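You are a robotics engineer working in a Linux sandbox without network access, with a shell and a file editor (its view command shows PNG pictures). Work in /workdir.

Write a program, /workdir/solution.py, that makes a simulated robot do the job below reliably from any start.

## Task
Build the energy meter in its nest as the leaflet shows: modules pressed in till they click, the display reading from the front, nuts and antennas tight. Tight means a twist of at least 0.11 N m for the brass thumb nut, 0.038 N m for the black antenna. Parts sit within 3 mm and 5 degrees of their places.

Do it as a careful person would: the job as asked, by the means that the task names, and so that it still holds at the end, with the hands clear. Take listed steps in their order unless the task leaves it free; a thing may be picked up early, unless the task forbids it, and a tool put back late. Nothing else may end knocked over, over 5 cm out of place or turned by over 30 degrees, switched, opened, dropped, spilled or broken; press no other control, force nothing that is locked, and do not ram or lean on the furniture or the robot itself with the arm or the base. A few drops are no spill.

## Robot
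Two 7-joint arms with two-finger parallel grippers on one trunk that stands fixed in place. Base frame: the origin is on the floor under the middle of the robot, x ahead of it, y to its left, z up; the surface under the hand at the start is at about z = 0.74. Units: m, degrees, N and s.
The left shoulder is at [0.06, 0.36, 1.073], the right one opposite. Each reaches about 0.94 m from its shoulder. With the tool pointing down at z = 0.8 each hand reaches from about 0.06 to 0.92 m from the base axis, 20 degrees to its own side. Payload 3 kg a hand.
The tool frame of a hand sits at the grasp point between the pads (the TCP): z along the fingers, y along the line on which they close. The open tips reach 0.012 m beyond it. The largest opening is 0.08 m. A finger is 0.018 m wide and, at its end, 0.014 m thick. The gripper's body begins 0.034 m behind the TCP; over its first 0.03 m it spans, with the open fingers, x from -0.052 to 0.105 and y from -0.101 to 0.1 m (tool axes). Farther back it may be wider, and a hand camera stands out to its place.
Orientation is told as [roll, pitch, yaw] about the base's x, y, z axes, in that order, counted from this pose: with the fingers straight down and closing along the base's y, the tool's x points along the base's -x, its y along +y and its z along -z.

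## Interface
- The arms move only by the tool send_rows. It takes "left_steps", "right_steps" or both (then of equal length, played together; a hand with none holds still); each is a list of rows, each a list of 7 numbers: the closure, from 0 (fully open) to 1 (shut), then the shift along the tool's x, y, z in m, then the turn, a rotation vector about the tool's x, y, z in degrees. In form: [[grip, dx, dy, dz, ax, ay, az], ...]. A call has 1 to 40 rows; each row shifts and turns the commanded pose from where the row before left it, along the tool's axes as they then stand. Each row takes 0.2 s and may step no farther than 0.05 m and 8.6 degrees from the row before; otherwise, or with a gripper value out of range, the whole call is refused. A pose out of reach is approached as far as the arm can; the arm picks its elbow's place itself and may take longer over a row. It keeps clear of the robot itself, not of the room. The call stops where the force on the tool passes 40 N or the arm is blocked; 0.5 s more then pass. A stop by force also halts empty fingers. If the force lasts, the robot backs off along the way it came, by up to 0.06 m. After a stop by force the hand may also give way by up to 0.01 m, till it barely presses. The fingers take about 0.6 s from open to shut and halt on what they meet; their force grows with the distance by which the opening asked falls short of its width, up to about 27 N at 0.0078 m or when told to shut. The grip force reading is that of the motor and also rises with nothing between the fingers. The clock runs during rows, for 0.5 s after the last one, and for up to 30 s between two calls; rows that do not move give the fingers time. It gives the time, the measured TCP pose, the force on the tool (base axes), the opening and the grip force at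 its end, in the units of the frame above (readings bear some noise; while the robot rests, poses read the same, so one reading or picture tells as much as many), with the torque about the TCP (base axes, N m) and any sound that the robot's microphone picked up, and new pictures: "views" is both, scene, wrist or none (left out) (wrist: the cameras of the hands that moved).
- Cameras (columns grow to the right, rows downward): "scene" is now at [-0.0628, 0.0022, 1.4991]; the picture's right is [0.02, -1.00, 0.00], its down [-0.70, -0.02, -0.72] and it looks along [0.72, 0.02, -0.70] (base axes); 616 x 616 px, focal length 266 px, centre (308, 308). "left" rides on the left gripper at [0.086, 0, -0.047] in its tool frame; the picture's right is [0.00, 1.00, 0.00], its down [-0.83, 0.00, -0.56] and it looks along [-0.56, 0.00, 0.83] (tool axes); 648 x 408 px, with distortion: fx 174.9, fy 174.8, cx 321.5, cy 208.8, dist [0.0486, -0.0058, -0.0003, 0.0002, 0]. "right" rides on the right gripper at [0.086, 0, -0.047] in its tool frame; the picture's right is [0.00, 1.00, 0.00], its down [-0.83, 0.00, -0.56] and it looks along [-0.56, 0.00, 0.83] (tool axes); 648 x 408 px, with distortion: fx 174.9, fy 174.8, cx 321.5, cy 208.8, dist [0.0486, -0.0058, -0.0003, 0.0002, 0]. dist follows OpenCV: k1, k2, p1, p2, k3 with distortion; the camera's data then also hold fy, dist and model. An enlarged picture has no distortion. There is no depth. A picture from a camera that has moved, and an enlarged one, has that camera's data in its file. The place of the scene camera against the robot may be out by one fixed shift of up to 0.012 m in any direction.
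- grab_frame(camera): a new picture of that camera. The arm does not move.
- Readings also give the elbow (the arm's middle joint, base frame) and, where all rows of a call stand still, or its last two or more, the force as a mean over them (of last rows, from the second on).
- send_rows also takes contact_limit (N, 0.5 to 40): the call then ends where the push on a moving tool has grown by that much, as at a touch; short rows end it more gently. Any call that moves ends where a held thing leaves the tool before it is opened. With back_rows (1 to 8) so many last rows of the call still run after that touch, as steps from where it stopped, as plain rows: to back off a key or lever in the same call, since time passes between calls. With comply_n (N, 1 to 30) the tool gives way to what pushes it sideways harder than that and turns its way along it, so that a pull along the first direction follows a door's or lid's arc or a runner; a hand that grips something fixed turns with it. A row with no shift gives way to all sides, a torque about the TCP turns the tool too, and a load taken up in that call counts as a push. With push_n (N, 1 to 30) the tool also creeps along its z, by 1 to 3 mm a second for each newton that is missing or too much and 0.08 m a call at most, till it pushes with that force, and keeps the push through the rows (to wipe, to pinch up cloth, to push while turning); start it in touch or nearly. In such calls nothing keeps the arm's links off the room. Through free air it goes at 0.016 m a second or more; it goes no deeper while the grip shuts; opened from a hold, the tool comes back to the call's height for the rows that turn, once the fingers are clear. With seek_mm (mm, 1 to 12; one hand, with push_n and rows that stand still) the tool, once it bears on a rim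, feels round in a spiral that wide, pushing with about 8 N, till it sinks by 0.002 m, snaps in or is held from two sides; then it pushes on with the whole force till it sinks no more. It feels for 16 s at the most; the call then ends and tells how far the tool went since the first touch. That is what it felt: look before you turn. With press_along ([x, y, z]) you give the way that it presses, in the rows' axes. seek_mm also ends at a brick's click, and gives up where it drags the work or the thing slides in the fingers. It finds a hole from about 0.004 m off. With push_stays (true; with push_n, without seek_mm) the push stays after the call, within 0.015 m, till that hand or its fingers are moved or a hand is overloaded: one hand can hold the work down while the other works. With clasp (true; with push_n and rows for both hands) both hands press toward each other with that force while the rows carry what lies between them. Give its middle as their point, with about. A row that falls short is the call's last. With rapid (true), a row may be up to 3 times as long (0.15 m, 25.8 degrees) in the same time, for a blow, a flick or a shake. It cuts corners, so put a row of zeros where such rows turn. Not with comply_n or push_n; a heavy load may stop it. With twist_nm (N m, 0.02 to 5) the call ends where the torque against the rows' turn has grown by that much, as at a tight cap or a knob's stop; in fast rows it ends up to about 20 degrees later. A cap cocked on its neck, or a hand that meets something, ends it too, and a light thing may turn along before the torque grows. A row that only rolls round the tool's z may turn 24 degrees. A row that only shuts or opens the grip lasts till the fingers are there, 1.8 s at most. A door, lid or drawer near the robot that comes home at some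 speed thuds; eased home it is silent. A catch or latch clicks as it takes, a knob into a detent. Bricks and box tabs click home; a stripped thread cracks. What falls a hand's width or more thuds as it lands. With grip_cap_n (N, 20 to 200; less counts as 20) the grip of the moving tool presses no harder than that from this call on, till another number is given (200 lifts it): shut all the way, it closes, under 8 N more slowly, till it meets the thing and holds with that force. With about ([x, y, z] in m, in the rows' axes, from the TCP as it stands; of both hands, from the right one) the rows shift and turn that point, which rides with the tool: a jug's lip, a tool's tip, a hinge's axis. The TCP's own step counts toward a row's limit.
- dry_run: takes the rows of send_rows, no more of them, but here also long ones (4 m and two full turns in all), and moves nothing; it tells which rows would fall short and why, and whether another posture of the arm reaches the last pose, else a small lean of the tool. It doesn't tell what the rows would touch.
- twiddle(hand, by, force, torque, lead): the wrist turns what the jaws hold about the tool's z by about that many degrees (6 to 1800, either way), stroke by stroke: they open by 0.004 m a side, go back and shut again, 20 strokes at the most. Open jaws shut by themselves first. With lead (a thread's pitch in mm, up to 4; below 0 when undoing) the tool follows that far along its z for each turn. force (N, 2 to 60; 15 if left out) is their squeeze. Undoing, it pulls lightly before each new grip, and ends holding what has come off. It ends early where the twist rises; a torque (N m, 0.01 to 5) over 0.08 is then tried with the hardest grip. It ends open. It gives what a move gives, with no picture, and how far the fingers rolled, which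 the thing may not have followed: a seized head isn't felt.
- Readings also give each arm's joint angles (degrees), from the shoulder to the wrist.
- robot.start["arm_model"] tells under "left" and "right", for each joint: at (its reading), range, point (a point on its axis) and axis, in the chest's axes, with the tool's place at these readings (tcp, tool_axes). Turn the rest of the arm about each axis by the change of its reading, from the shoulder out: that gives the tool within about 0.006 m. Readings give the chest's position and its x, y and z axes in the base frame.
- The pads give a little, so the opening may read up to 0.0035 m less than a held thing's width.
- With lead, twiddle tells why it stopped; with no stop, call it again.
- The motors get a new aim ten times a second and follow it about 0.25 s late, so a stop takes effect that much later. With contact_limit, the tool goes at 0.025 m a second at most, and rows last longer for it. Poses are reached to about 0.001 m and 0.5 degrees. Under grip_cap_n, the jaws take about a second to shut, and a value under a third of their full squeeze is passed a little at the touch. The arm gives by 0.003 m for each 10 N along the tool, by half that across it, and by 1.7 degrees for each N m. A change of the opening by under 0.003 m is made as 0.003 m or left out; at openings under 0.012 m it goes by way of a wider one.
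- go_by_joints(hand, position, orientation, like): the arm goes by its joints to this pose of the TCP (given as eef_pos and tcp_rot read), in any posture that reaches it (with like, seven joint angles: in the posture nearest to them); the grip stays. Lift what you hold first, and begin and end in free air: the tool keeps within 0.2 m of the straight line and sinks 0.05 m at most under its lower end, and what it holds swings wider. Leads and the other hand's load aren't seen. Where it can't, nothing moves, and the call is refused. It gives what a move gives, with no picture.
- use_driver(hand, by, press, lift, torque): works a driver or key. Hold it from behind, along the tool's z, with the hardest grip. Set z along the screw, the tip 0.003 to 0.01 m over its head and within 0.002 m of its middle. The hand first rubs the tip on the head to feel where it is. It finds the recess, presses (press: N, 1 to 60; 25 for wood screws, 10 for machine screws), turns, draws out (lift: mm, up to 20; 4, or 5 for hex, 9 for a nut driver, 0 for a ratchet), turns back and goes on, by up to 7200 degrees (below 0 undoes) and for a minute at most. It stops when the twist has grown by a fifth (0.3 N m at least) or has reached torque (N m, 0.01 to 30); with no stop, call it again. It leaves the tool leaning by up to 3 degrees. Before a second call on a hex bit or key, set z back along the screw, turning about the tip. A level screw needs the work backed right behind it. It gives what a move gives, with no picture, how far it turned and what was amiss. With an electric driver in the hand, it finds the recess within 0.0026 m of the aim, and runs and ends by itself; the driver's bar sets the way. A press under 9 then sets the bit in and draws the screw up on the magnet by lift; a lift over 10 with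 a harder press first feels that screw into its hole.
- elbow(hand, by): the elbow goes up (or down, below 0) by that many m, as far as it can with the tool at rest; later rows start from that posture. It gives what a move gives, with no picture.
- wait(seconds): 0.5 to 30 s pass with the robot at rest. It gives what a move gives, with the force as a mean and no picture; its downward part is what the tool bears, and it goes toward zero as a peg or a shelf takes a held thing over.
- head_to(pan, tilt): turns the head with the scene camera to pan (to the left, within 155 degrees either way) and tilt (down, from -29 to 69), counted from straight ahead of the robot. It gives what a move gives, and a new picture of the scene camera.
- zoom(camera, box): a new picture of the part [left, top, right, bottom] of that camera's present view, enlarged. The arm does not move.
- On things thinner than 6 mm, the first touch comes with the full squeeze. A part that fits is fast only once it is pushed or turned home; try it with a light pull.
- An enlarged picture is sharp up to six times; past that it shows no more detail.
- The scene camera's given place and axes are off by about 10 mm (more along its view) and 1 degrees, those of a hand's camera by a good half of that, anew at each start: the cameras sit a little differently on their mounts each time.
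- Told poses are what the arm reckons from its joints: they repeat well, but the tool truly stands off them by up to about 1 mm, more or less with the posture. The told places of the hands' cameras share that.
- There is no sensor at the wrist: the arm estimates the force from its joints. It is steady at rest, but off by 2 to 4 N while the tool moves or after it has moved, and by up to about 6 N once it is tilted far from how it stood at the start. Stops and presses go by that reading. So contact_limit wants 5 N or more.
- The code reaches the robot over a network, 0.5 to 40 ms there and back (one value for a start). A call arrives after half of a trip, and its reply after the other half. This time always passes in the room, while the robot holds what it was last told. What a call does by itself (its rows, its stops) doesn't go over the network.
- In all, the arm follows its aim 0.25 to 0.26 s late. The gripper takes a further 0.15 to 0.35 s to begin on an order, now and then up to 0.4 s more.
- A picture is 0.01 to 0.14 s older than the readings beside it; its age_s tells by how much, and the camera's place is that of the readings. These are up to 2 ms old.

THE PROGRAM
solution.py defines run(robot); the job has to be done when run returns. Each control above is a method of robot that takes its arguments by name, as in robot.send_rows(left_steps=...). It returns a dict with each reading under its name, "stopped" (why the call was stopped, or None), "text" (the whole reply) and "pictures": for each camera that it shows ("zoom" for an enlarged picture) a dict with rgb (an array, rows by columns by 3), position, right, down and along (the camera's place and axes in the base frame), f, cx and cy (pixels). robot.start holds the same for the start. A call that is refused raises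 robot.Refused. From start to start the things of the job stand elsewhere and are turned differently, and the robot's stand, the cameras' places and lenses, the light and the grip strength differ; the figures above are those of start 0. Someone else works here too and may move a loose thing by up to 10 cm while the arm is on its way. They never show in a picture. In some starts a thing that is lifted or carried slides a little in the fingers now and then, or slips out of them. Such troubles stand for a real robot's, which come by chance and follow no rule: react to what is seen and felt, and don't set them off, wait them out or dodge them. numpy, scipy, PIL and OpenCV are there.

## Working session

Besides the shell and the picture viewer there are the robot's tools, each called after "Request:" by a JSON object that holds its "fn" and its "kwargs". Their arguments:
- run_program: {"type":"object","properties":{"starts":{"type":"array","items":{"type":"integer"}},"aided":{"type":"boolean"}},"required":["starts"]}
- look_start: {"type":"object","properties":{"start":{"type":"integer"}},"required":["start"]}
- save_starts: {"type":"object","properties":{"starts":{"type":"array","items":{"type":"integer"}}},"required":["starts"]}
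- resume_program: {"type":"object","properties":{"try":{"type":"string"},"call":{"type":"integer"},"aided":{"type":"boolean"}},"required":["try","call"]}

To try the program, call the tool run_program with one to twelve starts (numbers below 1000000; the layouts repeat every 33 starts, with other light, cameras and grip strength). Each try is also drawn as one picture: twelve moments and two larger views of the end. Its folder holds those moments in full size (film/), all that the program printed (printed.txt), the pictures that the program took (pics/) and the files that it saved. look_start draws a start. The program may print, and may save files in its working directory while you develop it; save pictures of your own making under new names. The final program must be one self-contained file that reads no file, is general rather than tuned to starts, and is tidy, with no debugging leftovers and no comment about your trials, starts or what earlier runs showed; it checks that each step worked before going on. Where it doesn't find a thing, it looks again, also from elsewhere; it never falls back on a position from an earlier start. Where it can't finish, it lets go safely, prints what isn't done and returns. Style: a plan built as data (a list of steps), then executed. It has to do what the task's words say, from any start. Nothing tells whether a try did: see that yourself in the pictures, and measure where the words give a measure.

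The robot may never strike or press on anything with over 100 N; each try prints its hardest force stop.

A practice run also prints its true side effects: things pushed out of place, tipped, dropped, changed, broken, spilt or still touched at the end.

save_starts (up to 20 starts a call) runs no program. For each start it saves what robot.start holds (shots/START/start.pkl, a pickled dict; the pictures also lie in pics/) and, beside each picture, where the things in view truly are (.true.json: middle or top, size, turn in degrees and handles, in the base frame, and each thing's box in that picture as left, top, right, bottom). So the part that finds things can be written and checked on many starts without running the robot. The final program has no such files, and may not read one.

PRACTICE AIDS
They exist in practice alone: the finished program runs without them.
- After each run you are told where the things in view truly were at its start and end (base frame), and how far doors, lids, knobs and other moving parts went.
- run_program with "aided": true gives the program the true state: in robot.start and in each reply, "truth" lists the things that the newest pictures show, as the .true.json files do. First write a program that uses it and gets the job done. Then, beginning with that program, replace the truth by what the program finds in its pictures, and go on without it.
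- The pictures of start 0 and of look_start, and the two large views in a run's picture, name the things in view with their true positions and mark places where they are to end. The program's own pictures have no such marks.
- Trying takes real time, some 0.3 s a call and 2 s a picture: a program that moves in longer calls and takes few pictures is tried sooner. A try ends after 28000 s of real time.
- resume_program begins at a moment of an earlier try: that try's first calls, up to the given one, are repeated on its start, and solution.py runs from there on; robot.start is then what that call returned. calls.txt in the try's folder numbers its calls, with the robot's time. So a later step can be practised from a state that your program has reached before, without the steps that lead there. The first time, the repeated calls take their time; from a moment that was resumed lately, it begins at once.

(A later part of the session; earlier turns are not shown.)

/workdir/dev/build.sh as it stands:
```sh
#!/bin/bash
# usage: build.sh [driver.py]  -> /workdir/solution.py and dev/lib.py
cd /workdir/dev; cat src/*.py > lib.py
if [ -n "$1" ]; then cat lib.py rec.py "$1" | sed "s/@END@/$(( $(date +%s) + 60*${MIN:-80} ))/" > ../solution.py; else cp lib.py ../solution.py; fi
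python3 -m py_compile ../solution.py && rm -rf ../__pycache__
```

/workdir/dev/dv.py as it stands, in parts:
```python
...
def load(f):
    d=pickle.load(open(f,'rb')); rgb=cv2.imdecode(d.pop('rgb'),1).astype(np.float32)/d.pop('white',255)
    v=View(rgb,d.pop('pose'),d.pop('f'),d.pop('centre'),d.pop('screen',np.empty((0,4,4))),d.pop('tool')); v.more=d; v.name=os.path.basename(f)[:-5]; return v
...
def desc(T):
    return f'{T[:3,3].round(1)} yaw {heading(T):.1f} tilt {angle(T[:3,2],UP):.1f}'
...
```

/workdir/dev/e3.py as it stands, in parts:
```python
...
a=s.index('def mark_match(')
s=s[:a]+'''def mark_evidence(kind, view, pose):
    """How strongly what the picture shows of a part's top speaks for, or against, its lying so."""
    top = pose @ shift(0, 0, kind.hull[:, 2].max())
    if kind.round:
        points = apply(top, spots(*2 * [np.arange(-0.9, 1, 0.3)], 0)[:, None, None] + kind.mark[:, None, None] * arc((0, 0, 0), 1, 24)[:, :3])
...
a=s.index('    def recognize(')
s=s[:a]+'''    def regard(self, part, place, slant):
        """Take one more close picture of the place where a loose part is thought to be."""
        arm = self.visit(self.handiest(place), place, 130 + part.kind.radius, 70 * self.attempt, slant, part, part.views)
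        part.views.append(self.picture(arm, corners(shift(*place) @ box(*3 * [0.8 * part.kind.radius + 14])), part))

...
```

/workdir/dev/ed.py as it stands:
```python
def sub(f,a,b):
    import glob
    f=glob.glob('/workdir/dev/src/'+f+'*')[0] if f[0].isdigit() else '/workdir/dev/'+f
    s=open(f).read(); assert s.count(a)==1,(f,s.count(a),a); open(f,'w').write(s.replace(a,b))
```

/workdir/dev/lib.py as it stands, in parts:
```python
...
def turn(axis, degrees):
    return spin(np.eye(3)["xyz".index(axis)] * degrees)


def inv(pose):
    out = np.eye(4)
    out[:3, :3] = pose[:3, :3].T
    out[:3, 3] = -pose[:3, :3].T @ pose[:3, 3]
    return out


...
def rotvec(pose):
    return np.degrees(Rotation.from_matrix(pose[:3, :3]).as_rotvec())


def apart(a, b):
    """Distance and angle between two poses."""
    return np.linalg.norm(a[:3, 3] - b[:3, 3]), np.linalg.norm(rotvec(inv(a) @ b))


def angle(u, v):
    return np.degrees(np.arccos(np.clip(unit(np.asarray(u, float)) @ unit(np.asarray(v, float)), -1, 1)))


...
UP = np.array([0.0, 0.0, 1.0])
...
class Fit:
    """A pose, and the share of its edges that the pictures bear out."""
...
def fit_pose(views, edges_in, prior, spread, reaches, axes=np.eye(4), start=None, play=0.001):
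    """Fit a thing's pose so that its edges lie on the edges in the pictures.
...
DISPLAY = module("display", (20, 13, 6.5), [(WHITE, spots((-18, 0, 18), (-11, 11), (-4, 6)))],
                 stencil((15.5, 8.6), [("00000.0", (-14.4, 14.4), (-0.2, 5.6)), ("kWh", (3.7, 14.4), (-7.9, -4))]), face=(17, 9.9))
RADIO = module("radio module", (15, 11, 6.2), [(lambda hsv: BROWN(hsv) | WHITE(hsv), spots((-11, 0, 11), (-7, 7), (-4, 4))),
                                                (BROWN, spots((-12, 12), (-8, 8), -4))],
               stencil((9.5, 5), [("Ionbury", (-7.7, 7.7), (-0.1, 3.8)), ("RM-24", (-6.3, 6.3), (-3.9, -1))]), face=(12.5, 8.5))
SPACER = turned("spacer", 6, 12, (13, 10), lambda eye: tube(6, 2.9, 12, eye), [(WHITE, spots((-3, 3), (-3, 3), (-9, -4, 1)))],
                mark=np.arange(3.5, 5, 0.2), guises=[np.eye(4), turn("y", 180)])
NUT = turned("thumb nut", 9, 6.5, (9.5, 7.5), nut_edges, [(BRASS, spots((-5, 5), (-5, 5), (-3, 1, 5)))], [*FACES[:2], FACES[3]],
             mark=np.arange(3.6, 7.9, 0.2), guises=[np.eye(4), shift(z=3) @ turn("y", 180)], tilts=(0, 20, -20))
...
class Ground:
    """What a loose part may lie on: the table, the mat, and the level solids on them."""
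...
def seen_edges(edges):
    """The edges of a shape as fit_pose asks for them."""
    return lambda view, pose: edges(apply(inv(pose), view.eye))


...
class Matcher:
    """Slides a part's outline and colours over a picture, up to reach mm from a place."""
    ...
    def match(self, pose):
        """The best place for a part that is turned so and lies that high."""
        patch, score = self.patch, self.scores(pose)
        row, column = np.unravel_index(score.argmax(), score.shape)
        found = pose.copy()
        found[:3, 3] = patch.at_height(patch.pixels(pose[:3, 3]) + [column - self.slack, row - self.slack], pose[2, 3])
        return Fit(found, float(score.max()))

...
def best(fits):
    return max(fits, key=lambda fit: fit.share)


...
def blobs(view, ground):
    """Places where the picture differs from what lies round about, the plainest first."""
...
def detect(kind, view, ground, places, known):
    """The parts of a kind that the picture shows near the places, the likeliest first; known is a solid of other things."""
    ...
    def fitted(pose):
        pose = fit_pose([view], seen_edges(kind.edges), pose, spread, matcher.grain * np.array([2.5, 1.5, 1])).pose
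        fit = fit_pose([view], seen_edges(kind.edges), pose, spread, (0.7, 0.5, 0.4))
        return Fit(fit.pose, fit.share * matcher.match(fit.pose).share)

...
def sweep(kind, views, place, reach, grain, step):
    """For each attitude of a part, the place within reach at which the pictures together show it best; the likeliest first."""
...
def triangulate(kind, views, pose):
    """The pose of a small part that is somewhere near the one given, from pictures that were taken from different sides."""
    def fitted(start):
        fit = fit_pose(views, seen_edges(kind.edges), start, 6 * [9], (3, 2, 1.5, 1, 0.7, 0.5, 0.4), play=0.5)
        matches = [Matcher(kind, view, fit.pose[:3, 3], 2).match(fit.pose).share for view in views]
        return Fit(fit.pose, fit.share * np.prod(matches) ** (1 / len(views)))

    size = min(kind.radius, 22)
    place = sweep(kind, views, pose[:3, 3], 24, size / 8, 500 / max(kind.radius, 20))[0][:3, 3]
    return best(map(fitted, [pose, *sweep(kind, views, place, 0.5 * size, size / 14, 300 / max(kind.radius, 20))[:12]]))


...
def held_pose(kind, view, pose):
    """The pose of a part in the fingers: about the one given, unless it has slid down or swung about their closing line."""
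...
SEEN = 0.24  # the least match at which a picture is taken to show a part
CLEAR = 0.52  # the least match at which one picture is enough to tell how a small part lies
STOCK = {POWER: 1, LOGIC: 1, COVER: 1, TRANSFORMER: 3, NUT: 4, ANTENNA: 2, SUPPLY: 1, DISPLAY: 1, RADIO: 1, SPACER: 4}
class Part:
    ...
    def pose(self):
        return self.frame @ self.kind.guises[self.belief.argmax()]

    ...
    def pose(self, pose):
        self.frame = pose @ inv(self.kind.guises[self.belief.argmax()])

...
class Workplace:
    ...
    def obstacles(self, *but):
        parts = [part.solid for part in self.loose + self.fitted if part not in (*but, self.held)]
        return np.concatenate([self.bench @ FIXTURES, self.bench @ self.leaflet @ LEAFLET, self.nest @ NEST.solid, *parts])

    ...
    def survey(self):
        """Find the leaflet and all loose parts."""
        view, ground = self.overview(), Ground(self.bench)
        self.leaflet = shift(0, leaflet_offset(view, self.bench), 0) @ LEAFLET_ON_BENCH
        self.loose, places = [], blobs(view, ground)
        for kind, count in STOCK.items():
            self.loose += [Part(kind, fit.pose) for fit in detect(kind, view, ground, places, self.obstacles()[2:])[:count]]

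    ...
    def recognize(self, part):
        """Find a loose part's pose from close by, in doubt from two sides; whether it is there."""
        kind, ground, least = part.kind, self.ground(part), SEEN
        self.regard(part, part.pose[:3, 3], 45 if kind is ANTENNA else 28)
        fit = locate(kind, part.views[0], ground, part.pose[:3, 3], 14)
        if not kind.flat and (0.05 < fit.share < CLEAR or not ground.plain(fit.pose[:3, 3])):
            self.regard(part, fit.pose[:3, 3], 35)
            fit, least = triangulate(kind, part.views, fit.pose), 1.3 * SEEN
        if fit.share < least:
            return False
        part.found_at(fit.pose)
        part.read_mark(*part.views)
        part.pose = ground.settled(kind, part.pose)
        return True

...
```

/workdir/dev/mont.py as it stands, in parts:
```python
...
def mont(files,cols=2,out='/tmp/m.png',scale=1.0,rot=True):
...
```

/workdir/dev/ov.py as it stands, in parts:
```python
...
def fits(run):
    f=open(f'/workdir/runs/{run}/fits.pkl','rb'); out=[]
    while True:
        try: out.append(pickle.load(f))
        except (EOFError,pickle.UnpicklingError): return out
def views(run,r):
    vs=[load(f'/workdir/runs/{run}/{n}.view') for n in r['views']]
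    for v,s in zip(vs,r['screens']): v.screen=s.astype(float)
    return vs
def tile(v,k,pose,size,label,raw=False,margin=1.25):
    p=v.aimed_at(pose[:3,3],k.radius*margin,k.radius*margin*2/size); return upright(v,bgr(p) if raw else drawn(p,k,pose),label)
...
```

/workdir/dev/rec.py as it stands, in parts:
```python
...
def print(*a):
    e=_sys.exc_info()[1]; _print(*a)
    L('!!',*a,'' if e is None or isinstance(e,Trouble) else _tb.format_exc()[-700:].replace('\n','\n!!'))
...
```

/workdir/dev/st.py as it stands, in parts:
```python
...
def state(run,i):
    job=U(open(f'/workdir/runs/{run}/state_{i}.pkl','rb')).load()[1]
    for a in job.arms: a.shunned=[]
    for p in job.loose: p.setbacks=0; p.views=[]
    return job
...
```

```bash
cd /workdir/dev; cat > t_pair2.py <<'E'
from ov import *
E=pickle.load(open('/tmp/pa.pkl','rb'))+pickle.load(open('/tmp/pb.pkl','rb'))
def diff(k,a,b):
    d=min((apart(a@g@s,b) for g in k.guises+[turn('y',180)]*(k is SPACER) for s in k.alike),key=lambda x:x[1]); return d
import collections
S=collections.defaultdict(list)
for e in E:
    k=getattr(lib,e['kind']); S[e['kind']].append(e['one'].share)
    d=diff(k,e['one'].pose,e['set']) if 'tri' in e else (0,0)
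    if e['one'].share<CLEAR or d[0]>2.5 or d[1]>11 or e.get('ref',e['one']).share<CLEAR:
        print(e['run'][1:3]+'.'+e['run'][9:],e['n'],e['kind'][:4],'old %.2f one %.2f'%(e['old'],e['one'].share),'' if e['plain'] else 'NP',*(['m',e['m'],'ref %.2f'%e['ref'].share] if 'ref' in e else []),*(['tri %.2f rays %.0f d %.1f %.0f'%(e['tri'].share,e['rays'],*d),'z %.1f t%.0f'%(e['set'][2,3],angle(e['set'][:3,2],UP))] if 'tri' in e else []))
for k in S: print(k,len(S[k]),np.percentile(S[k],[10,25,50,90]).round(2))
E
./p t_pair2.py
```

```text
23.0 86 NUT old 0.28 one 0.48  m 92 ref 0.71 tri 0.58 rays 13 d 3.7 0 z 745.3 t90
23.0 128 NUT old 0.64 one 0.71  m 134 ref 0.85 tri 0.72 rays 10 d 2.5 17 z 754.0 t16
23.0 223 NUT old 0.65 one 0.70  m 229 ref 0.83 tri 0.75 rays 3 d 3.1 10 z 757.7 t8
23.0 290 NUT old 0.40 one 0.49  m 300 ref 0.58 tri 0.50 rays 28 d 0.3 0 z 748.8 t90
23.0 345 NUT old 0.63 one 0.68  m 355 ref 0.30 tri 0.37 rays 55 d 0.8 0 z 746.3 t0
23.0 690 NUT old 0.37 one 0.44 NP m 699 ref 0.52 tri 0.45 rays 61 d 0.2 0 z 765.8 t90
23.0 745 NUT old 0.33 one 0.19 NP m 754 ref 0.59 tri 0.38 rays 54 d 0.4 1 z 756.8 t90
23.0 1032 NUT old 0.51 one 0.36 NP m 1042 ref 0.44 tri 0.58 rays 60 d 6.0 5 z 764.6 t0
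23.0 1177 NUT old 0.64 one 0.63  m 1186 ref 0.71 tri 0.66 rays 21 d 2.9 4 z 754.3 t0
23.0 1367 NUT old 0.58 one 0.64 NP m 1379 ref 0.90 tri 0.63 rays 22 d 2.8 6 z 760.7 t6
23.2 318 NUT old 0.25 one 0.29 
23.2 361 NUT old 0.23 one 0.50 
23.2 507 NUT old 0.54 one 0.46 NP m 517 ref 0.67 tri 0.54 rays 39 d 3.3 11 z 760.1 t8
23.2 664 NUT old 0.44 one 0.44  m 673 ref 0.56 tri 0.54 rays 39 d 0.8 0 z 748.7 t90
23.2 904 NUT old 0.70 one 0.66 NP m 913 ref 0.22 tri 0.44 rays 38 d 0.8 3 z 763.2 t0
23.2 1507 NUT old 0.33 one 0.46  m 1516 ref 0.65 tri 0.52 rays 15 d 0.5 0 z 756.7 t90
23.2 1532 NUT old 0.33 one 0.46  m 1538 ref 0.62 tri 0.50 rays 25 d 0.8 0 z 748.7 t90
23.2 1589 NUT old 0.57 one 0.66 NP m 1599 ref 0.46 tri 0.56 rays 40 d 0.7 5 z 763.2 t0
23.13 340 SPAC old 0.50 one 0.50  m 349 ref 0.76 tri 0.65 rays 103 d 1.6 1 z 745.2 t90
23.13 576 SPAC old 0.48 one 0.48  m 585 ref 0.66 tri 0.56 rays 104 d 0.4 0 z 745.2 t90
23.13 1105 SPAC old 0.51 one 0.51 NP m 1114 ref 0.47 tri 0.54 rays 8 d 0.8 6 z 768.2 t180
23.13 1255 SPAC old 0.24 one 0.24 NP
23.13 1259 SPAC old 0.23 one 0.23 NP
23.13 1276 SPAC old 0.24 one 0.24  m 1286 ref 0.29 tri 0.20 rays 44 d 32.4 12 z 761.3 t80
23.13 1280 SPAC old 0.24 one 0.23  m 1286 ref 0.27 tri 0.17 rays 45 d 24.6 89 z 768.2 t42
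23.13 1323 SPAC old 0.25 one 0.22 
23.13 1329 SPAC old 0.24 one 0.20  m 1336 ref 0.16 tri 0.12 rays 46 d 1.1 8 z 745.9 t82
23.13 1347 SPAC old 0.21 one 0.21 NP
23.13 1355 SPAC old 0.23 one 0.35 NP
23.13 1367 SPAC old 0.25 one 0.22 NP m 1376 ref 0.35 tri 0.26 rays 35 d 10.2 2 z 752.8 t90
23.13 1393 SPAC old 0.21 one 0.14 
23.13 1413 SPAC old 0.21 one 0.21 
23.13 1425 SPAC old 0.21 one 0.19 
23.13 1429 SPAC old 0.29 one 0.28  m 1439 ref 0.23 tri 0.20 rays 51 d 7.4 88 z 745.2 t90
23.13 1449 SPAC old 0.21 one 0.21 
23.13 1457 SPAC old 0.25 one 0.25  m 1466 ref 0.34 tri 0.22 rays 39 d 1.2 1 z 745.2 t90
23.13 1475 SPAC old 0.23 one 0.22 
23.13 1512 SPAC old 0.22 one 0.21 
23.7 171 TRAN old 0.71 one 0.70  m 176 ref 0.46 tri 0.55 rays 53 d 0.2 0 z 754.6 t90
23.7 194 TRAN old 0.66 one 0.63  m 201 ref 0.50 tri 0.55 rays 65 d 0.1 0 z 754.6 t90
23.7 288 TRAN old 0.35 one 0.35  m 295 ref 0.93 tri 0.62 rays 100 d 0.2 0 z 746.6 t90
23.7 341 TRAN old 0.47 one 0.46 NP m 347 ref 0.36 tri 0.63 rays 49 d 6.6 27 z 752.7 t110
23.7 363 TRAN old 0.30 one 0.32 NP m 370 ref 0.21 tri 0.47 rays 25 d 3.4 71 z 751.1 t110
23.7 453 TRAN old 0.35 one 0.15 NP m 458 ref 0.51 tri 0.35 rays 28 d 8.6 93 z 740.8 t155
23.7 499 TRAN old 0.73 one 0.74  m 508 ref 0.43 tri 0.43 rays 38 d 0.8 0 z 749.6 t90
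23.7 589 SPAC old 0.50 one 0.49  m 595 ref 0.60 tri 0.57 rays 10 d 0.2 6 z 751.6 t180
23.7 621 SPAC old 0.52 one 0.31 NP m 627 ref 0.70 tri 0.64 rays 14 d 9.6 4 z 760.7 t180
23.5 182 TRAN old 0.53 one 0.33  m 186 ref 0.34 tri 0.65 rays 26 d 4.9 21 z 750.6 t77
23.5 224 TRAN old 0.65 one 0.64  m 229 ref 0.33 tri 0.47 rays 16 d 0.5 0 z 746.7 t90
23.1 144 SUPP old 0.61 one 0.61  m 152 ref 0.03 tri 0.07 rays 54 d 6.3 17 z 749.6 t17
23.1 191 SUPP old 0.70 one 0.68  m 201 ref 0.30 tri 0.39 rays 28 d 0.4 0 z 746.8 t0
23.1 250 TRAN old 0.48 one 0.49  m 256 ref 0.54 tri 0.53 rays 81 d 0.6 0 z 745.8 t90
23.1 273 TRAN old 0.46 one 0.33  m 282 ref 0.78 tri 0.56 rays 41 d 3.0 8 z 746.5 t172
23.1 332 TRAN old 0.24 one 0.24  m 339 ref 0.60 tri 0.37 rays 90 d 0.6 0 z 745.8 t90
23.1 355 TRAN old 0.27 one 0.21  m 362 ref 0.81 tri 0.58 rays 72 d 0.6 5 z 748.3 t0
23.1 478 SPAC old 0.44 one 0.43  m 484 ref 0.52 tri 0.47 rays 2 d 2.7 0 z 752.8 t0
23.1 574 SPAC old 0.54 one 0.52  m 580 ref 0.69 tri 0.55 rays 19 d 0.7 6 z 750.8 t180
22.8 176 TRAN old 0.46 one 0.46  m 180 ref 0.66 tri 0.53 rays 100 d 0.7 0 z 749.0 t0
22.8 368 TRAN old 0.72 one 0.70  m 373 ref 0.48 tri 0.55 rays 62 d 0.4 0 z 746.5 t90
22.8 396 TRAN old 0.30 one 0.30  m 400 ref 0.56 tri 0.35 rays 88 d 0.8 0 z 746.5 t90
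22.8 528 SPAC old 0.87 one 0.87  m 534 ref 0.32 tri 0.56 rays 13 d 2.5 4 z 754.0 t180
23.12 111 SUPP old 0.46 one 0.46  m 117 ref 0.91 tri 0.80 rays 52 d 1.1 1 z 755.7 t180
23.12 182 DISP old 0.88 one 0.88  m 189 ref 0.03 tri 0.11 rays 52 d 37.2 96 z 786.4 t132
23.12 229 DISP old 0.36 one 0.36 NP m 239 ref 0.34 tri 0.72 rays 68 d 13.1 90 z 779.4 t180
23.12 262 DISP old 0.33 one 0.41 NP m 267 ref 0.17 tri 0.55 rays 61 d 18.6 0 z 779.8 t0
23.12 299 DISP old 0.24 one 0.26 NP
23.12 307 DISP old 0.30 one 0.17 NP
23.12 311 DISP old 0.39 one 0.42 NP m 316 ref 0.44 tri 0.30 rays 66 d 25.9 91 z 786.1 t164
23.12 337 DISP old 0.21 one 0.25 NP
23.12 341 DISP old 0.23 one 0.36 NP
23.12 369 DISP old 0.27 one 0.27 NP
23.12 406 DISP old 0.53 one 0.42 NP m 414 ref 0.19 tri 0.73 rays 35 d 19.5 0 z 780.0 t180
23.12 479 DISP old 0.29 one 0.31 NP m 488 ref 0.25 tri 0.55 rays 41 d 20.3 1 z 778.4 t180
23.12 498 DISP old 0.21 one 0.25 NP
23.12 508 DISP old 0.25 one 0.25 NP
23.12 817 DISP old 0.24 one 0.23 
23.12 827 DISP old 0.33 one 0.34 
23.12 831 DISP old 0.30 one 0.29  m 836 ref 0.06 tri 0.72 rays 63 d 33.6 119 z 776.3 t90
23.12 847 DISP old 0.38 one 0.36 
23.12 852 DISP old 0.30 one 0.28  m 856 ref 0.05 tri 0.68 rays 46 d 34.6 90 z 776.2 t90
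23.12 866 DISP old 0.26 one 0.32 
23.12 870 DISP old 0.36 one 0.36  m 876 ref 0.03 tri 0.79 rays 29 d 36.4 90 z 775.8 t90
23.12 886 DISP old 0.28 one 0.30  m 895 ref 0.05 tri 0.20 rays 41 d 24.3 92 z 736.8 t62
23.12 905 DISP old 0.24 one 0.24 
23.12 934 DISP old 0.24 one 0.18 NP
23.12 983 DISP old 0.30 one 0.35  m 991 ref 0.10 tri 0.65 rays 50 d 22.0 1 z 776.2 t90
23.12 1001 DISP old 0.23 one 0.27 
23.12 1031 DISP old 0.23 one 0.13 NP
23.12 1039 DISP old 0.25 one 0.29  m 1049 ref 0.06 tri 0.83 rays 34 d 20.4 2 z 775.3 t90
23.12 1064 DISP old 0.27 one 0.30  m 1073 ref 0.13 tri 0.69 rays 40 d 18.5 4 z 775.9 t90
23.12 1129 RADI old 0.61 one 0.58 NP m 1139 ref 0.51 tri 0.52 rays 74 d 0.3 0 z 753.9 t180
23.12 1235 SUPP old 0.30 one 0.30  m 1246 ref 0.40 tri 0.30 rays 87 d 1.0 10 z 747.6 t170
23.3 167 ANTE old 0.43 one 0.42  m 174 ref 0.54 tri 0.41 rays 105 d 1.2 0 z 745.7 t90
23.3 435 ANTE old 0.52 one 0.31 NP m 445 ref 0.60 tri 0.58 rays 11 d 5.3 14 z 760.7 t104
23.3 763 ANTE old 0.39 one 0.39  m 770 ref 0.40 tri 0.36 rays 109 d 0.1 0 z 745.7 t90
23.3 961 ANTE old 0.49 one 0.51 NP m 973 ref 0.28 tri 0.38 rays 106 d 0.3 0 z 762.7 t90
23.3 1063 ANTE old 0.41 one 0.39  m 1073 ref 0.38 tri 0.55 rays 39 d 8.5 9 z 756.7 t98
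23.3 1298 ANTE old 0.35 one 0.37  m 1304 ref 0.63 tri 0.49 rays 32 d 2.4 3 z 745.7 t90
23.3 1326 ANTE old 0.50 one 0.51  m 1332 ref 0.40 tri 0.44 rays 107 d 0.6 0 z 745.7 t90
23.6 181 TRAN old 0.75 one 0.41 NP m 186 ref 0.68 tri 0.71 rays 17 d 7.7 90 z 755.2 t90
23.6 240 TRAN old 0.35 one 0.35  m 246 ref 0.91 tri 0.58 rays 71 d 0.6 0 z 749.7 t180
23.6 296 TRAN old 0.28 one 0.27  m 303 ref 0.53 tri 0.30 rays 99 d 0.9 0 z 747.2 t90
23.6 319 TRAN old 0.40 one 0.40  m 325 ref 0.90 tri 0.50 rays 69 d 0.6 0 z 749.7 t0
23.6 502 SPAC old 0.46 one 0.47  m 508 ref 0.61 tri 0.49 rays 44 d 1.2 2 z 752.2 t0
23.6 584 SPAC old 0.77 one 0.77  m 596 ref 0.48 tri 0.53 rays 54 d 0.6 0 z 746.2 t90
23.10 178 TRAN old 0.56 one 0.25  m 182 ref 0.48 tri 0.62 rays 29 d 2.7 23 z 749.2 t91
23.10 224 TRAN old 0.41 one 0.41  m 233 ref 0.57 tri 0.53 rays 33 d 0.6 0 z 749.4 t90
23.10 274 TRAN old 0.55 one 0.51  m 280 ref 0.59 tri 0.55 rays 49 d 0.5 0 z 748.9 t180
23.10 426 TRAN old 0.37 one 0.36  m 431 ref 0.46 tri 0.37 rays 67 d 0.6 0 z 746.4 t90
23.10 484 SPAC old 0.59 one 0.58  m 491 ref 0.77 tri 0.83 rays 8 d 2.6 4 z 762.1 t180
23.10 570 SPAC old 0.51 one 0.51  m 577 ref 0.67 tri 0.54 rays 52 d 0.4 0 z 751.4 t0
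23.4 206 TRAN old 0.36 one 0.36  m 213 ref 0.53 tri 0.44 rays 67 d 0.4 0 z 749.2 t180
22.5 149 TRAN old 0.54 one 0.31  m 152 ref 0.32 tri 0.63 rays 26 d 4.6 20 z 750.7 t104
22.5 179 TRAN old 0.55 one 0.53  m 182 ref 0.38 tri 0.40 rays 19 d 0.3 0 z 746.8 t90
22.5 255 TRAN old 0.75 one 0.76  m 258 ref 0.42 tri 0.59 rays 18 d 0.3 0 z 746.8 t90
22.5 320 TRAN old 0.53 one 0.51  m 324 ref 0.92 tri 0.67 rays 60 d 0.4 0 z 746.8 t90
22.5 565 RADI old 0.56 one 0.50  m 568 ref 0.77 tri 0.57 rays 51 d 1.0 1 z 754.0 t180
NUT 56 [0.46 0.59 0.68 0.8 ]
ANTENNA 66 [0.52 0.63 0.69 0.76]
SPACER 97 [0.23 0.51 0.67 0.79]
SUPPLY 17 [0.51 0.64 0.69 0.77]
TRANSFORMER 62 [0.31 0.41 0.65 0.78]
DISPLAY 40 [0.24 0.27 0.35 0.87]
RADIO 15 [0.58 0.59 0.63 0.71]
```

```bash
cd /workdir/dev; python3 - <<'E'
from ed import sub
sub('50','''    def fitted(start):
        fit = fit_pose(views, seen_edges(kind.edges), start, 6 * [9], (3, 2, 1.5, 1, 0.7, 0.5, 0.4), play=0.5)
        matches = [Matcher(kind, view, fit.pose[:3, 3], 2).match(fit.pose).share for view in views]
        return Fit(fit.pose, fit.share * np.prod(matches) ** (1 / len(views)))
''','''    def fitted(start, spread=(9, 9, 9, 9, 9, 9)):
        fit = fit_pose(views, seen_edges(kind.edges), start, spread, (3, 2, 1.5, 1, 0.7, 0.5, 0.4), play=0.6)
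        matches = [Matcher(kind, view, fit.pose[:3, 3], 2).match(fit.pose).share for view in views]
        return Fit(fit.pose, fit.share * np.prod(matches) ** (1 / len(views)))
''')
sub('50','''    return best(map(fitted, [pose, *sweep(kind, views, place, 0.5 * size, size / 14, 300 / max(kind.radius, 20))[:12]]))
''','''    anew = best(map(fitted, [pose, *sweep(kind, views, place, 0.5 * size, size / 14, 300 / max(kind.radius, 20))[:12]]))
    kept = fitted(pose, (2, 2, 0.2, 0.05, 0.05, 3))
    return anew if anew.share > 1.12 * kept.share else Fit(kept.pose, max(anew.share, kept.share))
''')
sub('70','1.3 * SEEN','1.15 * SEEN')
E
./build.sh; cat t_prof.py
cat > t_hn.py <<'E'
from ov import *
ims=[]
for run in ['023_start0','023_start2']+[d.split('/')[-1] for d in glob.glob('/workdir/runs/02[012]_*')]:
    try: F=[r for r in fits(run) if r['tag']=='hold' and r['kind']=='NUT']
    except Exception: continue
    for r in F[:22]:
        v=views(run,r)[0]; f=held_pose(NUT,v,r['prior']); T=v.tool[:3,:3]
        print(run,r['n'],'t%.0f'%angle(r['prior'][:3,2],v.tool[:3,2]),'old %.2f'%r['share'],((r['pose']-r['prior'])[:3,3]@T).round(1),'new %.2f'%f.share,((f.pose-r['prior'])[:3,3]@T).round(1),(rotvec(f.pose@inv(r['prior']))@T).round(1))
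        ims.append(tile(v,NUT,f.pose,200,f"{r['n']} {f.share:.2f}"))
mont(ims[::2][:24],8,rot=False)
E
./p t_hn.py
```

```text
import cProfile,pstats,resource,time
from ov import *
from st import state
run=sys.argv[1]; job=state(run,1); r=[r for r in fits(run) if r['tag']=='detect'][0]; v=views(run,r)[0]; print(v.rgb.shape)
job.overview=lambda:v
pr=cProfile.Profile(); t=time.time(); pr.runcall(job.survey); print(time.time()-t,resource.getrusage(0).ru_maxrss//1024)
pstats.Stats(pr).sort_stats('cumtime').print_stats(25)
for p in job.loose: print(p.kind.name,desc(p.pose))
023_start0 79 t145 old 0.62 [-0.2 -0.   0.3] new 0.81 [-0.3  0.1 -0.3] [-0.   0.1  0. ]
023_start0 101 t35 old 0.79 [0.4 0.  1.1] new 0.76 [0.3 0.1 0.7] [-0. -0.  0.]
023_start0 144 t145 old 0.97 [0.3 0.  0.6] new 0.97 [0.4 0.  0.5] [ 0.  -0.2  0. ]
023_start0 168 t145 old 0.12 [-0.1  0.   2.5] new 0.24 [-0.   0.1  0. ] [-0.  0.  0.]
023_start0 196 t78 old 0.69 [1.3 0.1 2. ] new 0.39 [0.3 0.1 0.1] [0.  0.2 0. ]
023_start0 238 t156 old 0.85 [ 0.2 -0.   0.3] new 0.95 [ 0.3 -0.   0.2] [-0.  -0.2 -0. ]
023_start0 310 t125 old 0.87 [ 0.  -0.   0.6] new 0.62 [ 0.3 -0.1  0.6] [ 0.  -0.2 -0. ]
023_start0 330 t180 old 0.63 [ 0.  -0.1  0.1] new 0.72 [ 0.5 -0.   1.8] [-0.  -0.2 -0. ]
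023_start0 675 t180 old 0.73 [-0.2 -0.1 -0.9] new 0.77 [ 0.2 -0.1  1.1] [-0.  -0.2 -0. ]
023_start0 708 t114 old 0.74 [ 0.  -0.1 -0.8] new 0.76 [ 0.  -0.1 -0.5] [-0.  -0.1 -0. ]
023_start0 730 t180 old 0.60 [-0.1  0.  -0.4] new 0.63 [-0.1  0.1  1.8] [ 0.  -4.1  0. ]
023_start0 763 t90 old 0.64 [ 0.1 -0.   0.2] new 0.59 [0.1 0.  0.7] [ 0.  -0.1 -0. ]
023_start0 790 t125 old 0.72 [ 0.1  0.1 -0. ] new 0.59 [-0.1  0.  -0.3] [-0.  0.  0.]
023_start0 811 t180 old 0.65 [ 0.1  0.1 -0.1] new 0.66 [0.1 0.1 2.3] [ 0.  -0.2  0. ]
023_start0 849 t180 old 0.74 [ 0.1  0.1 -0.6] new 0.93 [ 0.   0.1 -0.6] [ 0.  -0.1  0. ]
023_start0 879 t180 old 0.71 [-0.3  0.1 -1.8] new 0.89 [ 0.1  0.1 -2.1] [ 0.  -0.2  0. ]
023_start0 910 t180 old 0.77 [ 0.   0.1 -0.5] new 0.97 [ 0.1  0.1 -0.5] [-0.  -0.3 -0. ]
023_start0 948 t180 old 0.88 [ 0.1  0.1 -0. ] new 0.97 [ 0.1  0.1 -0. ] [ 0.  -0.3  0. ]
023_start0 1016 t180 old 0.81 [ 0.1 -0.1 -0.1] new 0.91 [ 0.2 -0.1 -0.2] [-0.  -0.3 -0. ]
023_start0 1048 t180 old 0.86 [-0.2 -0.  -0.7] new 0.84 [-0.1 -0.1 -0.8] [-0.   0.2  0. ]
023_start0 1078 t180 old 0.73 [-0.  -0.1  0.3] new 0.74 [-0.  -0.1  2.7] [-0.  -0.1 -0. ]
023_start0 1115 t180 old 0.54 [-0.  0. -0.] new 0.68 [-0.3  0.  -0.6] [-0.  -0.1 -0. ]
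023_start2 126 t180 old 0.81 [-0.1  0.2 -0.4] new 0.96 [-0.1  0.2 -0.4] [ 0.1 -0.1  0. ]
023_start2 159 t156 old 0.61 [ 0.4  0.1 -0.1] new 0.82 [0.1 0.  1.1] [0.  0.1 0. ]
023_start2 196 t180 old 0.74 [0.  0.2 1.4] new 0.68 [-0.3  0.1 -0.6] [ 0. -0.  0.]
023_start2 303 t180 old 0.63 [-0.   0.1  0.8] new 0.67 [-0.2  0.2 -0.1] [ 0. -0.  0.]
023_start2 346 t180 old 0.63 [-0.   0.2  0.2] new 0.69 [-0.   0.2  0.2] [ 0.   0.1 -0. ]
023_start2 452 t180 old 0.59 [-0.2  0.1 -0.5] new 0.69 [0.2 0.  0.4] [-0.  -0.1 -0. ]
023_start2 483 t180 old 0.70 [0.1 0.1 0.4] new 0.67 [-0.  -0.1 -0.4] [-0.  0. -0.]
023_start2 526 t168 old 0.61 [0.2 0.2 0.7] new 0.76 [0.2 0.2 2.7] [ 0.  -0.1  0. ]
023_start2 547 t180 old 0.68 [0.2 0.  1. ] new 0.77 [-0.1  0.1  0.1] [ 0.   0.1 -0. ]
023_start2 577 t180 old 0.62 [0.2 0.1 0.4] new 0.56 [-0.1  0.1  1.9] [ 0.  0. -0.]
023_start2 607 t180 old 0.66 [-0.1  0.1 -0.1] new 0.76 [-0.1  0.1 -0. ] [ 0. -0. -0.]
023_start2 640 t180 old 0.65 [-0.1  0.2 -0.2] new 0.62 [-0.   0.2  2.2] [ 0.  -0.2  0. ]
023_start2 683 t125 old 0.68 [-0.1 -0.  -0.2] new 0.87 [-0.   0.3 -0.3] [-0.   0.1  0.1]
023_start2 703 t180 old 0.75 [-0.   0.2 -0.2] new 0.96 [-0.   0.2 -0.2] [ 0.1 -0.1  0. ]
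023_start2 736 t180 old 0.74 [-0.   0.2 -0.6] new 0.91 [-0.1  0.2 -0.6] [ 0. -0.  0.]
023_start2 769 t180 old 0.73 [ 0.1  0.2 -0.7] new 0.90 [-0.1  0.2 -0.6] [ 0.1 -0.3  0. ]
023_start2 809 t180 old 0.78 [ 0.   0.2 -0.7] new 0.92 [-0.   0.2 -0.7] [ 0.  -0.4  0. ]
023_start2 849 t180 old 0.77 [-0.   0.2 -0.5] new 0.93 [-0.1  0.2 -0.5] [ 0.1 -0.2  0. ]
023_start2 879 t180 old 0.75 [ 0.1  0.3 -0.2] new 0.96 [ 0.   0.2 -0.2] [ 0.  -0.2  0. ]
023_start2 1185 t180 old 0.79 [-0.   0.2 -0.3] new 0.98 [-0.   0.2 -0.3] [ 0.  -0.3  0. ]
023_start2 1492 t180 old 0.79 [-0.   0.3 -0.2] new 0.91 [-0.1  0.3 -0.2] [ 0.  -0.2  0. ]
023_start2 1525 t90 old 0.55 [0.1 0.  0.2] new 0.73 [-0.   0.   0.4] [-0. -0.  0.]
021_start3 658 t180 old 0.56 [ 0.1 -0.1 -0.2] new 0.57 [ 0.1 -0.1 -0.3] [-0.  0. -0.]
021_start3 689 t180 old 0.75 [-0.   0.3 -0.3] new 0.95 [ 0.1  0.3 -0.4] [ 0.  -0.1  0. ]
021_start3 721 t180 old 0.83 [ 0.1 -0.2 -0.9] new 0.90 [ 0.2 -0.2 -1. ] [ 0.  -0.4 -0. ]
021_start3 752 t180 old 0.75 [ 0.1 -0.1  0.5] new 0.93 [ 0.1 -0.1  0.5] [ 0.  -0.1  0. ]
022_start0 222 t180 old 0.80 [-0.2 -0.2 -0.3] new 0.95 [-0.1 -0.2 -0.4] [-0.1  0.2  0. ]
```

View /tmp/m.png

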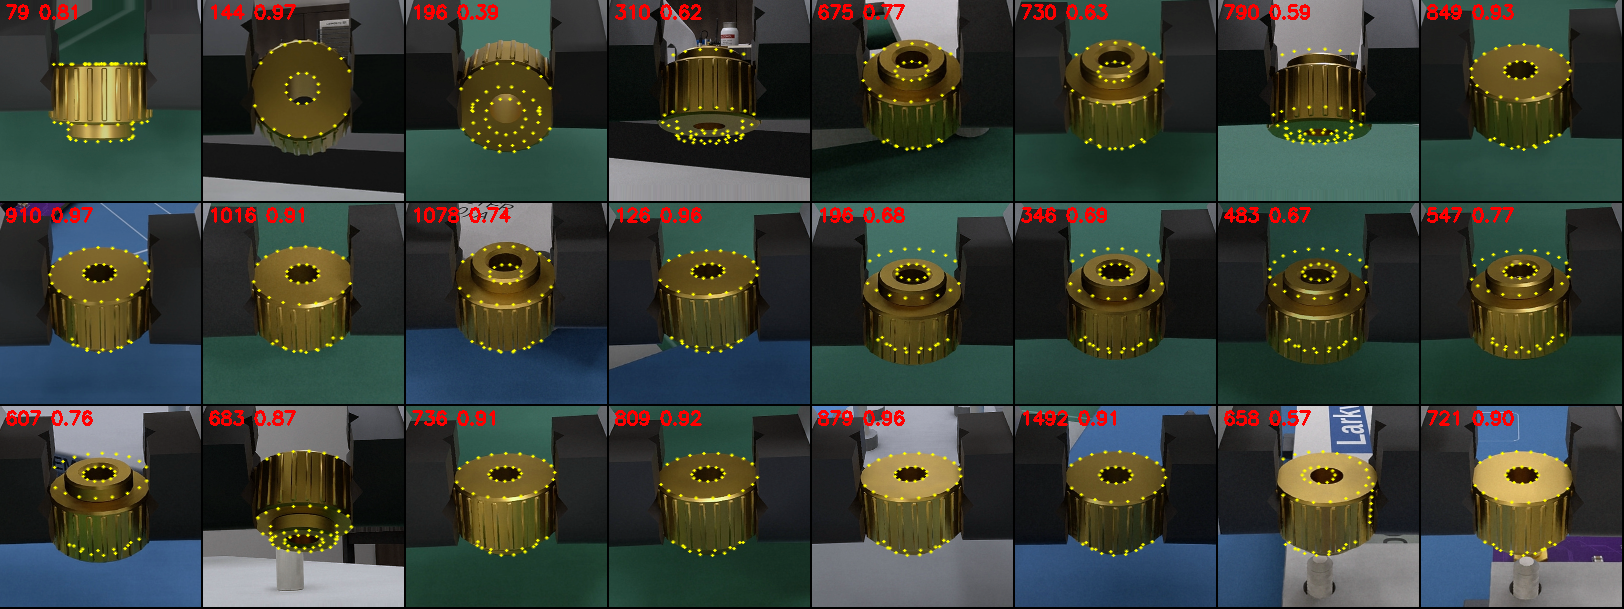

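```bash
cd /workdir/dev; cat lay.py; cat > t_sv.py <<'E'
import time
from ov import *
from st import state
cv2.setNumThreads(1)
for run in sys.argv[1:]:
    job=state(run,1); old=state(run,2); r=[r for r in fits(run) if r['tag']=='detect'][0]; v=views(run,r)[0]
    job.overview=lambda:v
    t=time.time(); job.survey(); bad=[]
    for p in job.loose:
        d=min(np.linalg.norm((q.pose-p.pose)[:3,3]) for q in old.loose if q.kind is p.kind)
        if d>2.5 or (p.kind.round and p.pose[2,2]<.9): bad.append((p.kind.name,round(d,1),desc(p.pose)))
    print(run,len(job.loose),'%.0fs'%(time.time()-t),bad,flush=True)
E
export OMP_NUM_THREADS=1 OPENBLAS_NUM_THREADS=1; ./p t_sv.py 023_start{1,4,7} & ./p t_sv.py 023_start{10,12,9}; wait
```

```text
import json,numpy as np,pickle
def layout(n):
    t=json.load(open(f'/workdir/shots/{n}/pics/000_scene.true.json'))
    t=t if isinstance(t,list) else t.get('things',t)
    return t
def nest_of(truth):
    nuts=[t['centre'] for t in truth if 'nut' in t['name'] and t['yaw']==-90]
    first=[t['centre'] for t in truth if 'nut' in t['name']]
    k=[i for i,c in enumerate(first) if c in nuts][0]
    return np.array([first[k][0]*1000+85,first[k][1]*1000+52*k+155,757]).round()
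if __name__=='__main__':
  for n in range(20):
    t=layout(n)
    try: c=nest_of(t)
    except Exception as e: print(n,'?',len(t)); c=np.array([645,-10,757])
    s=f'{n} nest {c[0]:.0f},{c[1]:.0f}: '
    for a in t:
        p=np.array(a['centre'])*1000-[c[0],c[1],0]; nm=a['name'].split(); k={'spacer':'S','transformer':'T','nut':'N','cover':'C'}.get(nm[-1],nm[0][:3])
        if a['yaw']==-90 and a['tilt']==0: continue
        s+=f"{k}({p[0]:.0f},{p[1]:.0f},{p[2]-740:.0f}"+(f" y{a['yaw']:.0f}" if k not in 'SN' or a['tilt'] else '')+(f" t{a['tilt']}" if a['tilt'] else '')+') '
    print(s)
023_start1 19 74s [('power board', np.float64(8.7), '[504.4 176.2 740.4] yaw -145.3 tilt 6.0'), ('logic board', np.float64(3.3), '[569.5 390.6 754. ] yaw -27.7 tilt 3.0')]
023_start10 19 76s [('transformer', np.float64(3.9), '[796.6  38.7 749.4] yaw 100.0 tilt 90.0')]
023_start4 19 72s [('cover', np.float64(5.6), '[476.8 157.7 757.7] yaw -172.9 tilt 4.4')]
023_start12 19 80s [('spacer', np.float64(0.3), '[874.8   2.7 745.7] yaw -88.1 tilt 90.0')]
023_start7 19 72s [('power board', np.float64(7.7), '[697.3 396.1 746.4] yaw 94.0 tilt 9.5')]
023_start9 19 65s [('power board', np.float64(6.1), '[707.2 283.  760.4] yaw 51.8 tilt 3.0'), ('radio module', np.float64(295.9), '[ 676.8 -216.   753.6] yaw -101.1 tilt 180.0'), ('spacer', np.float64(88.8), '[ 757.6 -321.5  745.4] yaw -96.9 tilt 90.0')]
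```

```bash
cd /workdir/dev; ./p lay.py | cut -c1-330; cat > t_sv2.py <<'E'
from ov import *
from st import state
for run in sys.argv[1:]:
    job=state(run,2); r=[r for r in fits(run) if r['tag']=='detect'][0]; v=views(run,r)[0]; g=Ground(job.bench); pl=blobs(v,g); full=job.loose
    for k in (DISPLAY,RADIO):
        job.loose=[p for p in full if list(STOCK).index(p.kind)<list(STOCK).index(k)]
        print(run,k.name,[('%.2f'%f.share,f.pose[:2,3].round().tolist(),round(angle(f.pose[:3,2],UP))) for f in detect(k,v,g,pl,job.obstacles()[2:])[:3]],flush=True)
E
export OMP_NUM_THREADS=1; ./p t_sv2.py 023_start{9,1} & ./p t_sv2.py 023_start{4,12}; wait
```

```text
0 nest 645,-10: pur(-46,222,20 y33 t4) C(-140,10,13 y59 t3) S(-172,-201,12) S(190,-275,12) S(29,-342,20) S(69,-321,20) T(136,44,15 y16 t90) T(-100,-365,9 y-119 t180) T(-10,-276,15 y115 t90) dis(29,-166,14 y-54) 
1 nest 645,140: gre(-146,35,14 y-142 t4) pur(-76,252,19 y-27 t5) C(-199,-139,9 y99) S(155,-36,12) S(29,-310,20) S(-197,-250,12) S(-8,-197,20) T(126,-73,15 y-98 t90) T(109,-306,15 y-105 t90) T(210,-288,7 y61 t90) dis(33,-173,14 y81) N(-98,-192,14) 
2 nest 695,-10: pur(-91,255,14 y-32) C(-151,52,13 y46 t3) S(-266,-248,12) S(21,-291,20) S(-41,-166,20) S(167,-281,12) T(-45,-298,15 y-56 t90) T(-73,-365,7 y-49 t90) T(-11,-343,15 y-96 t90) bro(52,-247,14 y115) 
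3 nest 645,90: gre(91,281,25 y-93) C(-130,117,13 y139 t4) S(190,-291,12) S(-249,-285,12) S(172,-334,12) S(5,-348,20) T(-51,-223,15 y104 t90) T(-11,-304,15 y-177 t90) T(137,-286,15 y10 t90) bro(46,-269,14 y162) 
4 nest 645,90: gre(-41,169,22 y-2 t11) pur(-62,248,20 y1 t11) C(-175,66,13 y-172 t4) S(-19,-340,20) S(161,-188,12) S(193,-254,12) S(171,-303,12) bla(81,-174,16 y176) T(89,-323,15 y-107 t90) T(-33,-179,15 y61 t90) T(232,-253,7 y-9 t90) 
5 nest 645,40: C(-176,199,13 y38 t3) S(115,-84,20) S(92,-254,20) S(96,-211,20) S(5,-278,20) bla(103,-146,16 y9) T(152,-83,11 y0 t104) T(227,-269,7 y85 t90) T(155,-167,7 y172 t90) 
6 nest 695,40: gre(-122,266,16 y47) pur(90,241,23 y-115) C(-132,-17,13 y113 t3) S(-190,-163,12) S(-257,-312,12) S(151,-7,12) S(172,-303,12) T(102,-130,15 y166 t90) T(6,-231,15 y1 t90) T(132,-85,15 y17 t90) bro(48,-243,14 y-52) N(-65,-213,14) 
7 nest 645,140: gre(45,251,25 y94 t7) pur(-113,285,14 y-54) C(-198,10,9 y107) S(168,-361,12) S(-228,-245,12) S(-229,-163,12) S(136,-344,20) T(-109,-357,13 y-90 t110) T(113,-126,15 y-105 t90) T(205,-254,7 y60 t90) N(-71,-210,14) 
8 nest 645,40: pur(-3,290,21 y93 t7) S(47,-317,20) S(-14,-368,12) S(134,-311,20) S(124,-362,6 y179 t90) T(-48,-288,15 y126 t90) T(-195,-317,7 y75 t90) T(161,-127,9 y-31 t180) N(-77,-137,14) 
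9 nest 645,40: gre(69,246,25 y54) pur(-107,260,14 y-84) C(-140,24,13 y83 t4) S(258,-230,12) S(118,-362,6 y-1 t90) S(222,-326,12) S(119,-274,20) T(216,-209,7 y-154 t90) T(-150,-284,7 y-32 t90) T(33,-294,15 y114 t90) N(-102,-148,14) 
10 nest 645,40: C(-155,25,13 y-57 t3) S(21,-338,20) S(-110,-342,20) S(-42,-330,20) S(-66,-360,12) T(259,-300,7 y45 t90) T(155,5,10 y35 t90) T(160,-47,9 y-4) dis(21,-190,14 y35) 
11 nest 645,-10: gre(85,203,25 y82) pur(-168,32,6 y-87) C(-135,222,13 y-171 t4) S(132,-115,20) S(154,97,12) S(209,-253,12) S(116,-330,20) bla(107,-176,16 y104) T(-130,-162,11 y167 t95) T(113,-67,15 y-56 t90) T(38,-360,12 y-90 t106) 
12 nest 695,-10: pur(-154,270,11 y-111 t5) C(-133,116,13 y3 t4) S(-183,-323,12) S(98,-81,20) S(160,-137,12) S(87,-296,20) T(-7,-246,15 y-136 t90) T(243,-306,7 y-21 t90) T(135,-314,15 y7 t90) bro(47,-244,14 y16) 
13 nest 695,-60: gre(44,250,25 y-154) pur(-135,238,12 y94 t10) C(-158,15,13 y152 t4) S(20,-333,20) S(-263,-251,12) S(110,-362,6 y0 t90) S(126,-311,20) T(105,-83,15 y-77 t90) T(243,-217,7 y43 t90) T(153,-254,10 y-14 t62) bro(25,-246,14 y85) 
14 nest 695,90: gre(41,281,23 y-128 t6) pur(-128,-16,13 y95 t11) C(-260,99,9 y147) S(-163,-208,12) S(16,-310,20) S(-54,-368,12) S(88,-234,20) T(157,-56,7 y-59 t90) T(118,-201,15 y153 t90) T(104,-122,15 y93 t90) dis(17,-170,14 y-2) bro(21,-251,14 y85) 
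15 nest 695,-10: pur(-47,259,21 y19 t5) C(-197,60,9 y97) S(118,-334,20) S(125,-61,20) S(-205,-318,12) S(49,-362,12) T(38,-312,15 y28 t90) T(-201,-203,7 y150 t90) T(176,-269,7 y-28 t90) dis(18,-166,14 y75) 
16 nest 645,40: pur(-151,51,12 y0 t4) C(-218,218,9 y65) S(180,-272,12) S(72,-252,20) S(153,-112,6 y88 t90) S(129,-340,20) T(-7,-365,7 y-171 t90) T(-202,-169,7 y173 t90) T(53,-327,15 y-169 t90) dis(18,-173,14 y112) N(-103,-200,14) 
17 nest 645,40: C(-152,273,13 y1 t4) S(20,-322,20) S(154,-110,6 y-97 t90) S(-275,-243,12) S(-247,-184,12) T(247,-242,7 y-142 t90) T(-11,-171,15 y136 t90) T(129,-268,15 y175 t90) N(-73,-270,14) 
18 nest 695,90: gre(93,246,25 y-92) C(-137,193,13 y179 t4) S(110,70,20) S(200,-308,12) S(-5,-230,20) S(210,-245,12) T(156,-227,9 y-1) T(-28,-337,15 y-171 t90) T(-156,-182,7 y39 t90) N(-69,-271,14) 
19 nest 645,-10: C(-103,255,17 y-104) S(115,-130,20) S(94,-240,20) S(219,-223,12) S(128,-213,20) T(-150,-180,7 y-148 t90) T(146,-296,13 y0 t78) T(-24,-369,7 y-168 t90) N(-71,-142,14) 
023_start9 display [('0.83', [677.0, -145.0], 0), ('0.65', [802.0, 37.0], 180), ('0.63', [797.0, 96.0], 90)]
023_start4 display [('0.81', [680.0, -94.0], 180), ('0.61', [802.0, 150.0], 180), ('0.56', [421.0, 134.0], 90)]
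023_start9 radio module [('0.52', [677.0, -216.0], 180), ('0.49', [795.0, 55.0], 90), ('0.49', [796.0, 32.0], 90)]
023_start4 radio module [('0.74', [679.0, -164.0], 180), ('0.46', [797.0, 86.0], 90), ('0.42', [797.0, 49.0], 90)]
023_start1 display [('0.78', [677.0, -33.0], 0), ('0.62', [640.0, 50.0], 90), ('0.62', [802.0, 144.0], 180)]
023_start12 display [('0.79', [729.0, -194.0], 0), ('0.64', [852.0, 45.0], 180), ('0.64', [851.0, -66.0], 180)]
023_start1 radio module [('0.81', [678.0, -115.0], 0), ('0.48', [797.0, 134.0], 90), ('0.45', [499.0, -23.0], 90)]
023_start12 radio module [('0.61', [740.0, -254.0], 0), ('0.50', [846.0, -60.0], 90), ('0.49', [846.0, -1.0], 90)]
```

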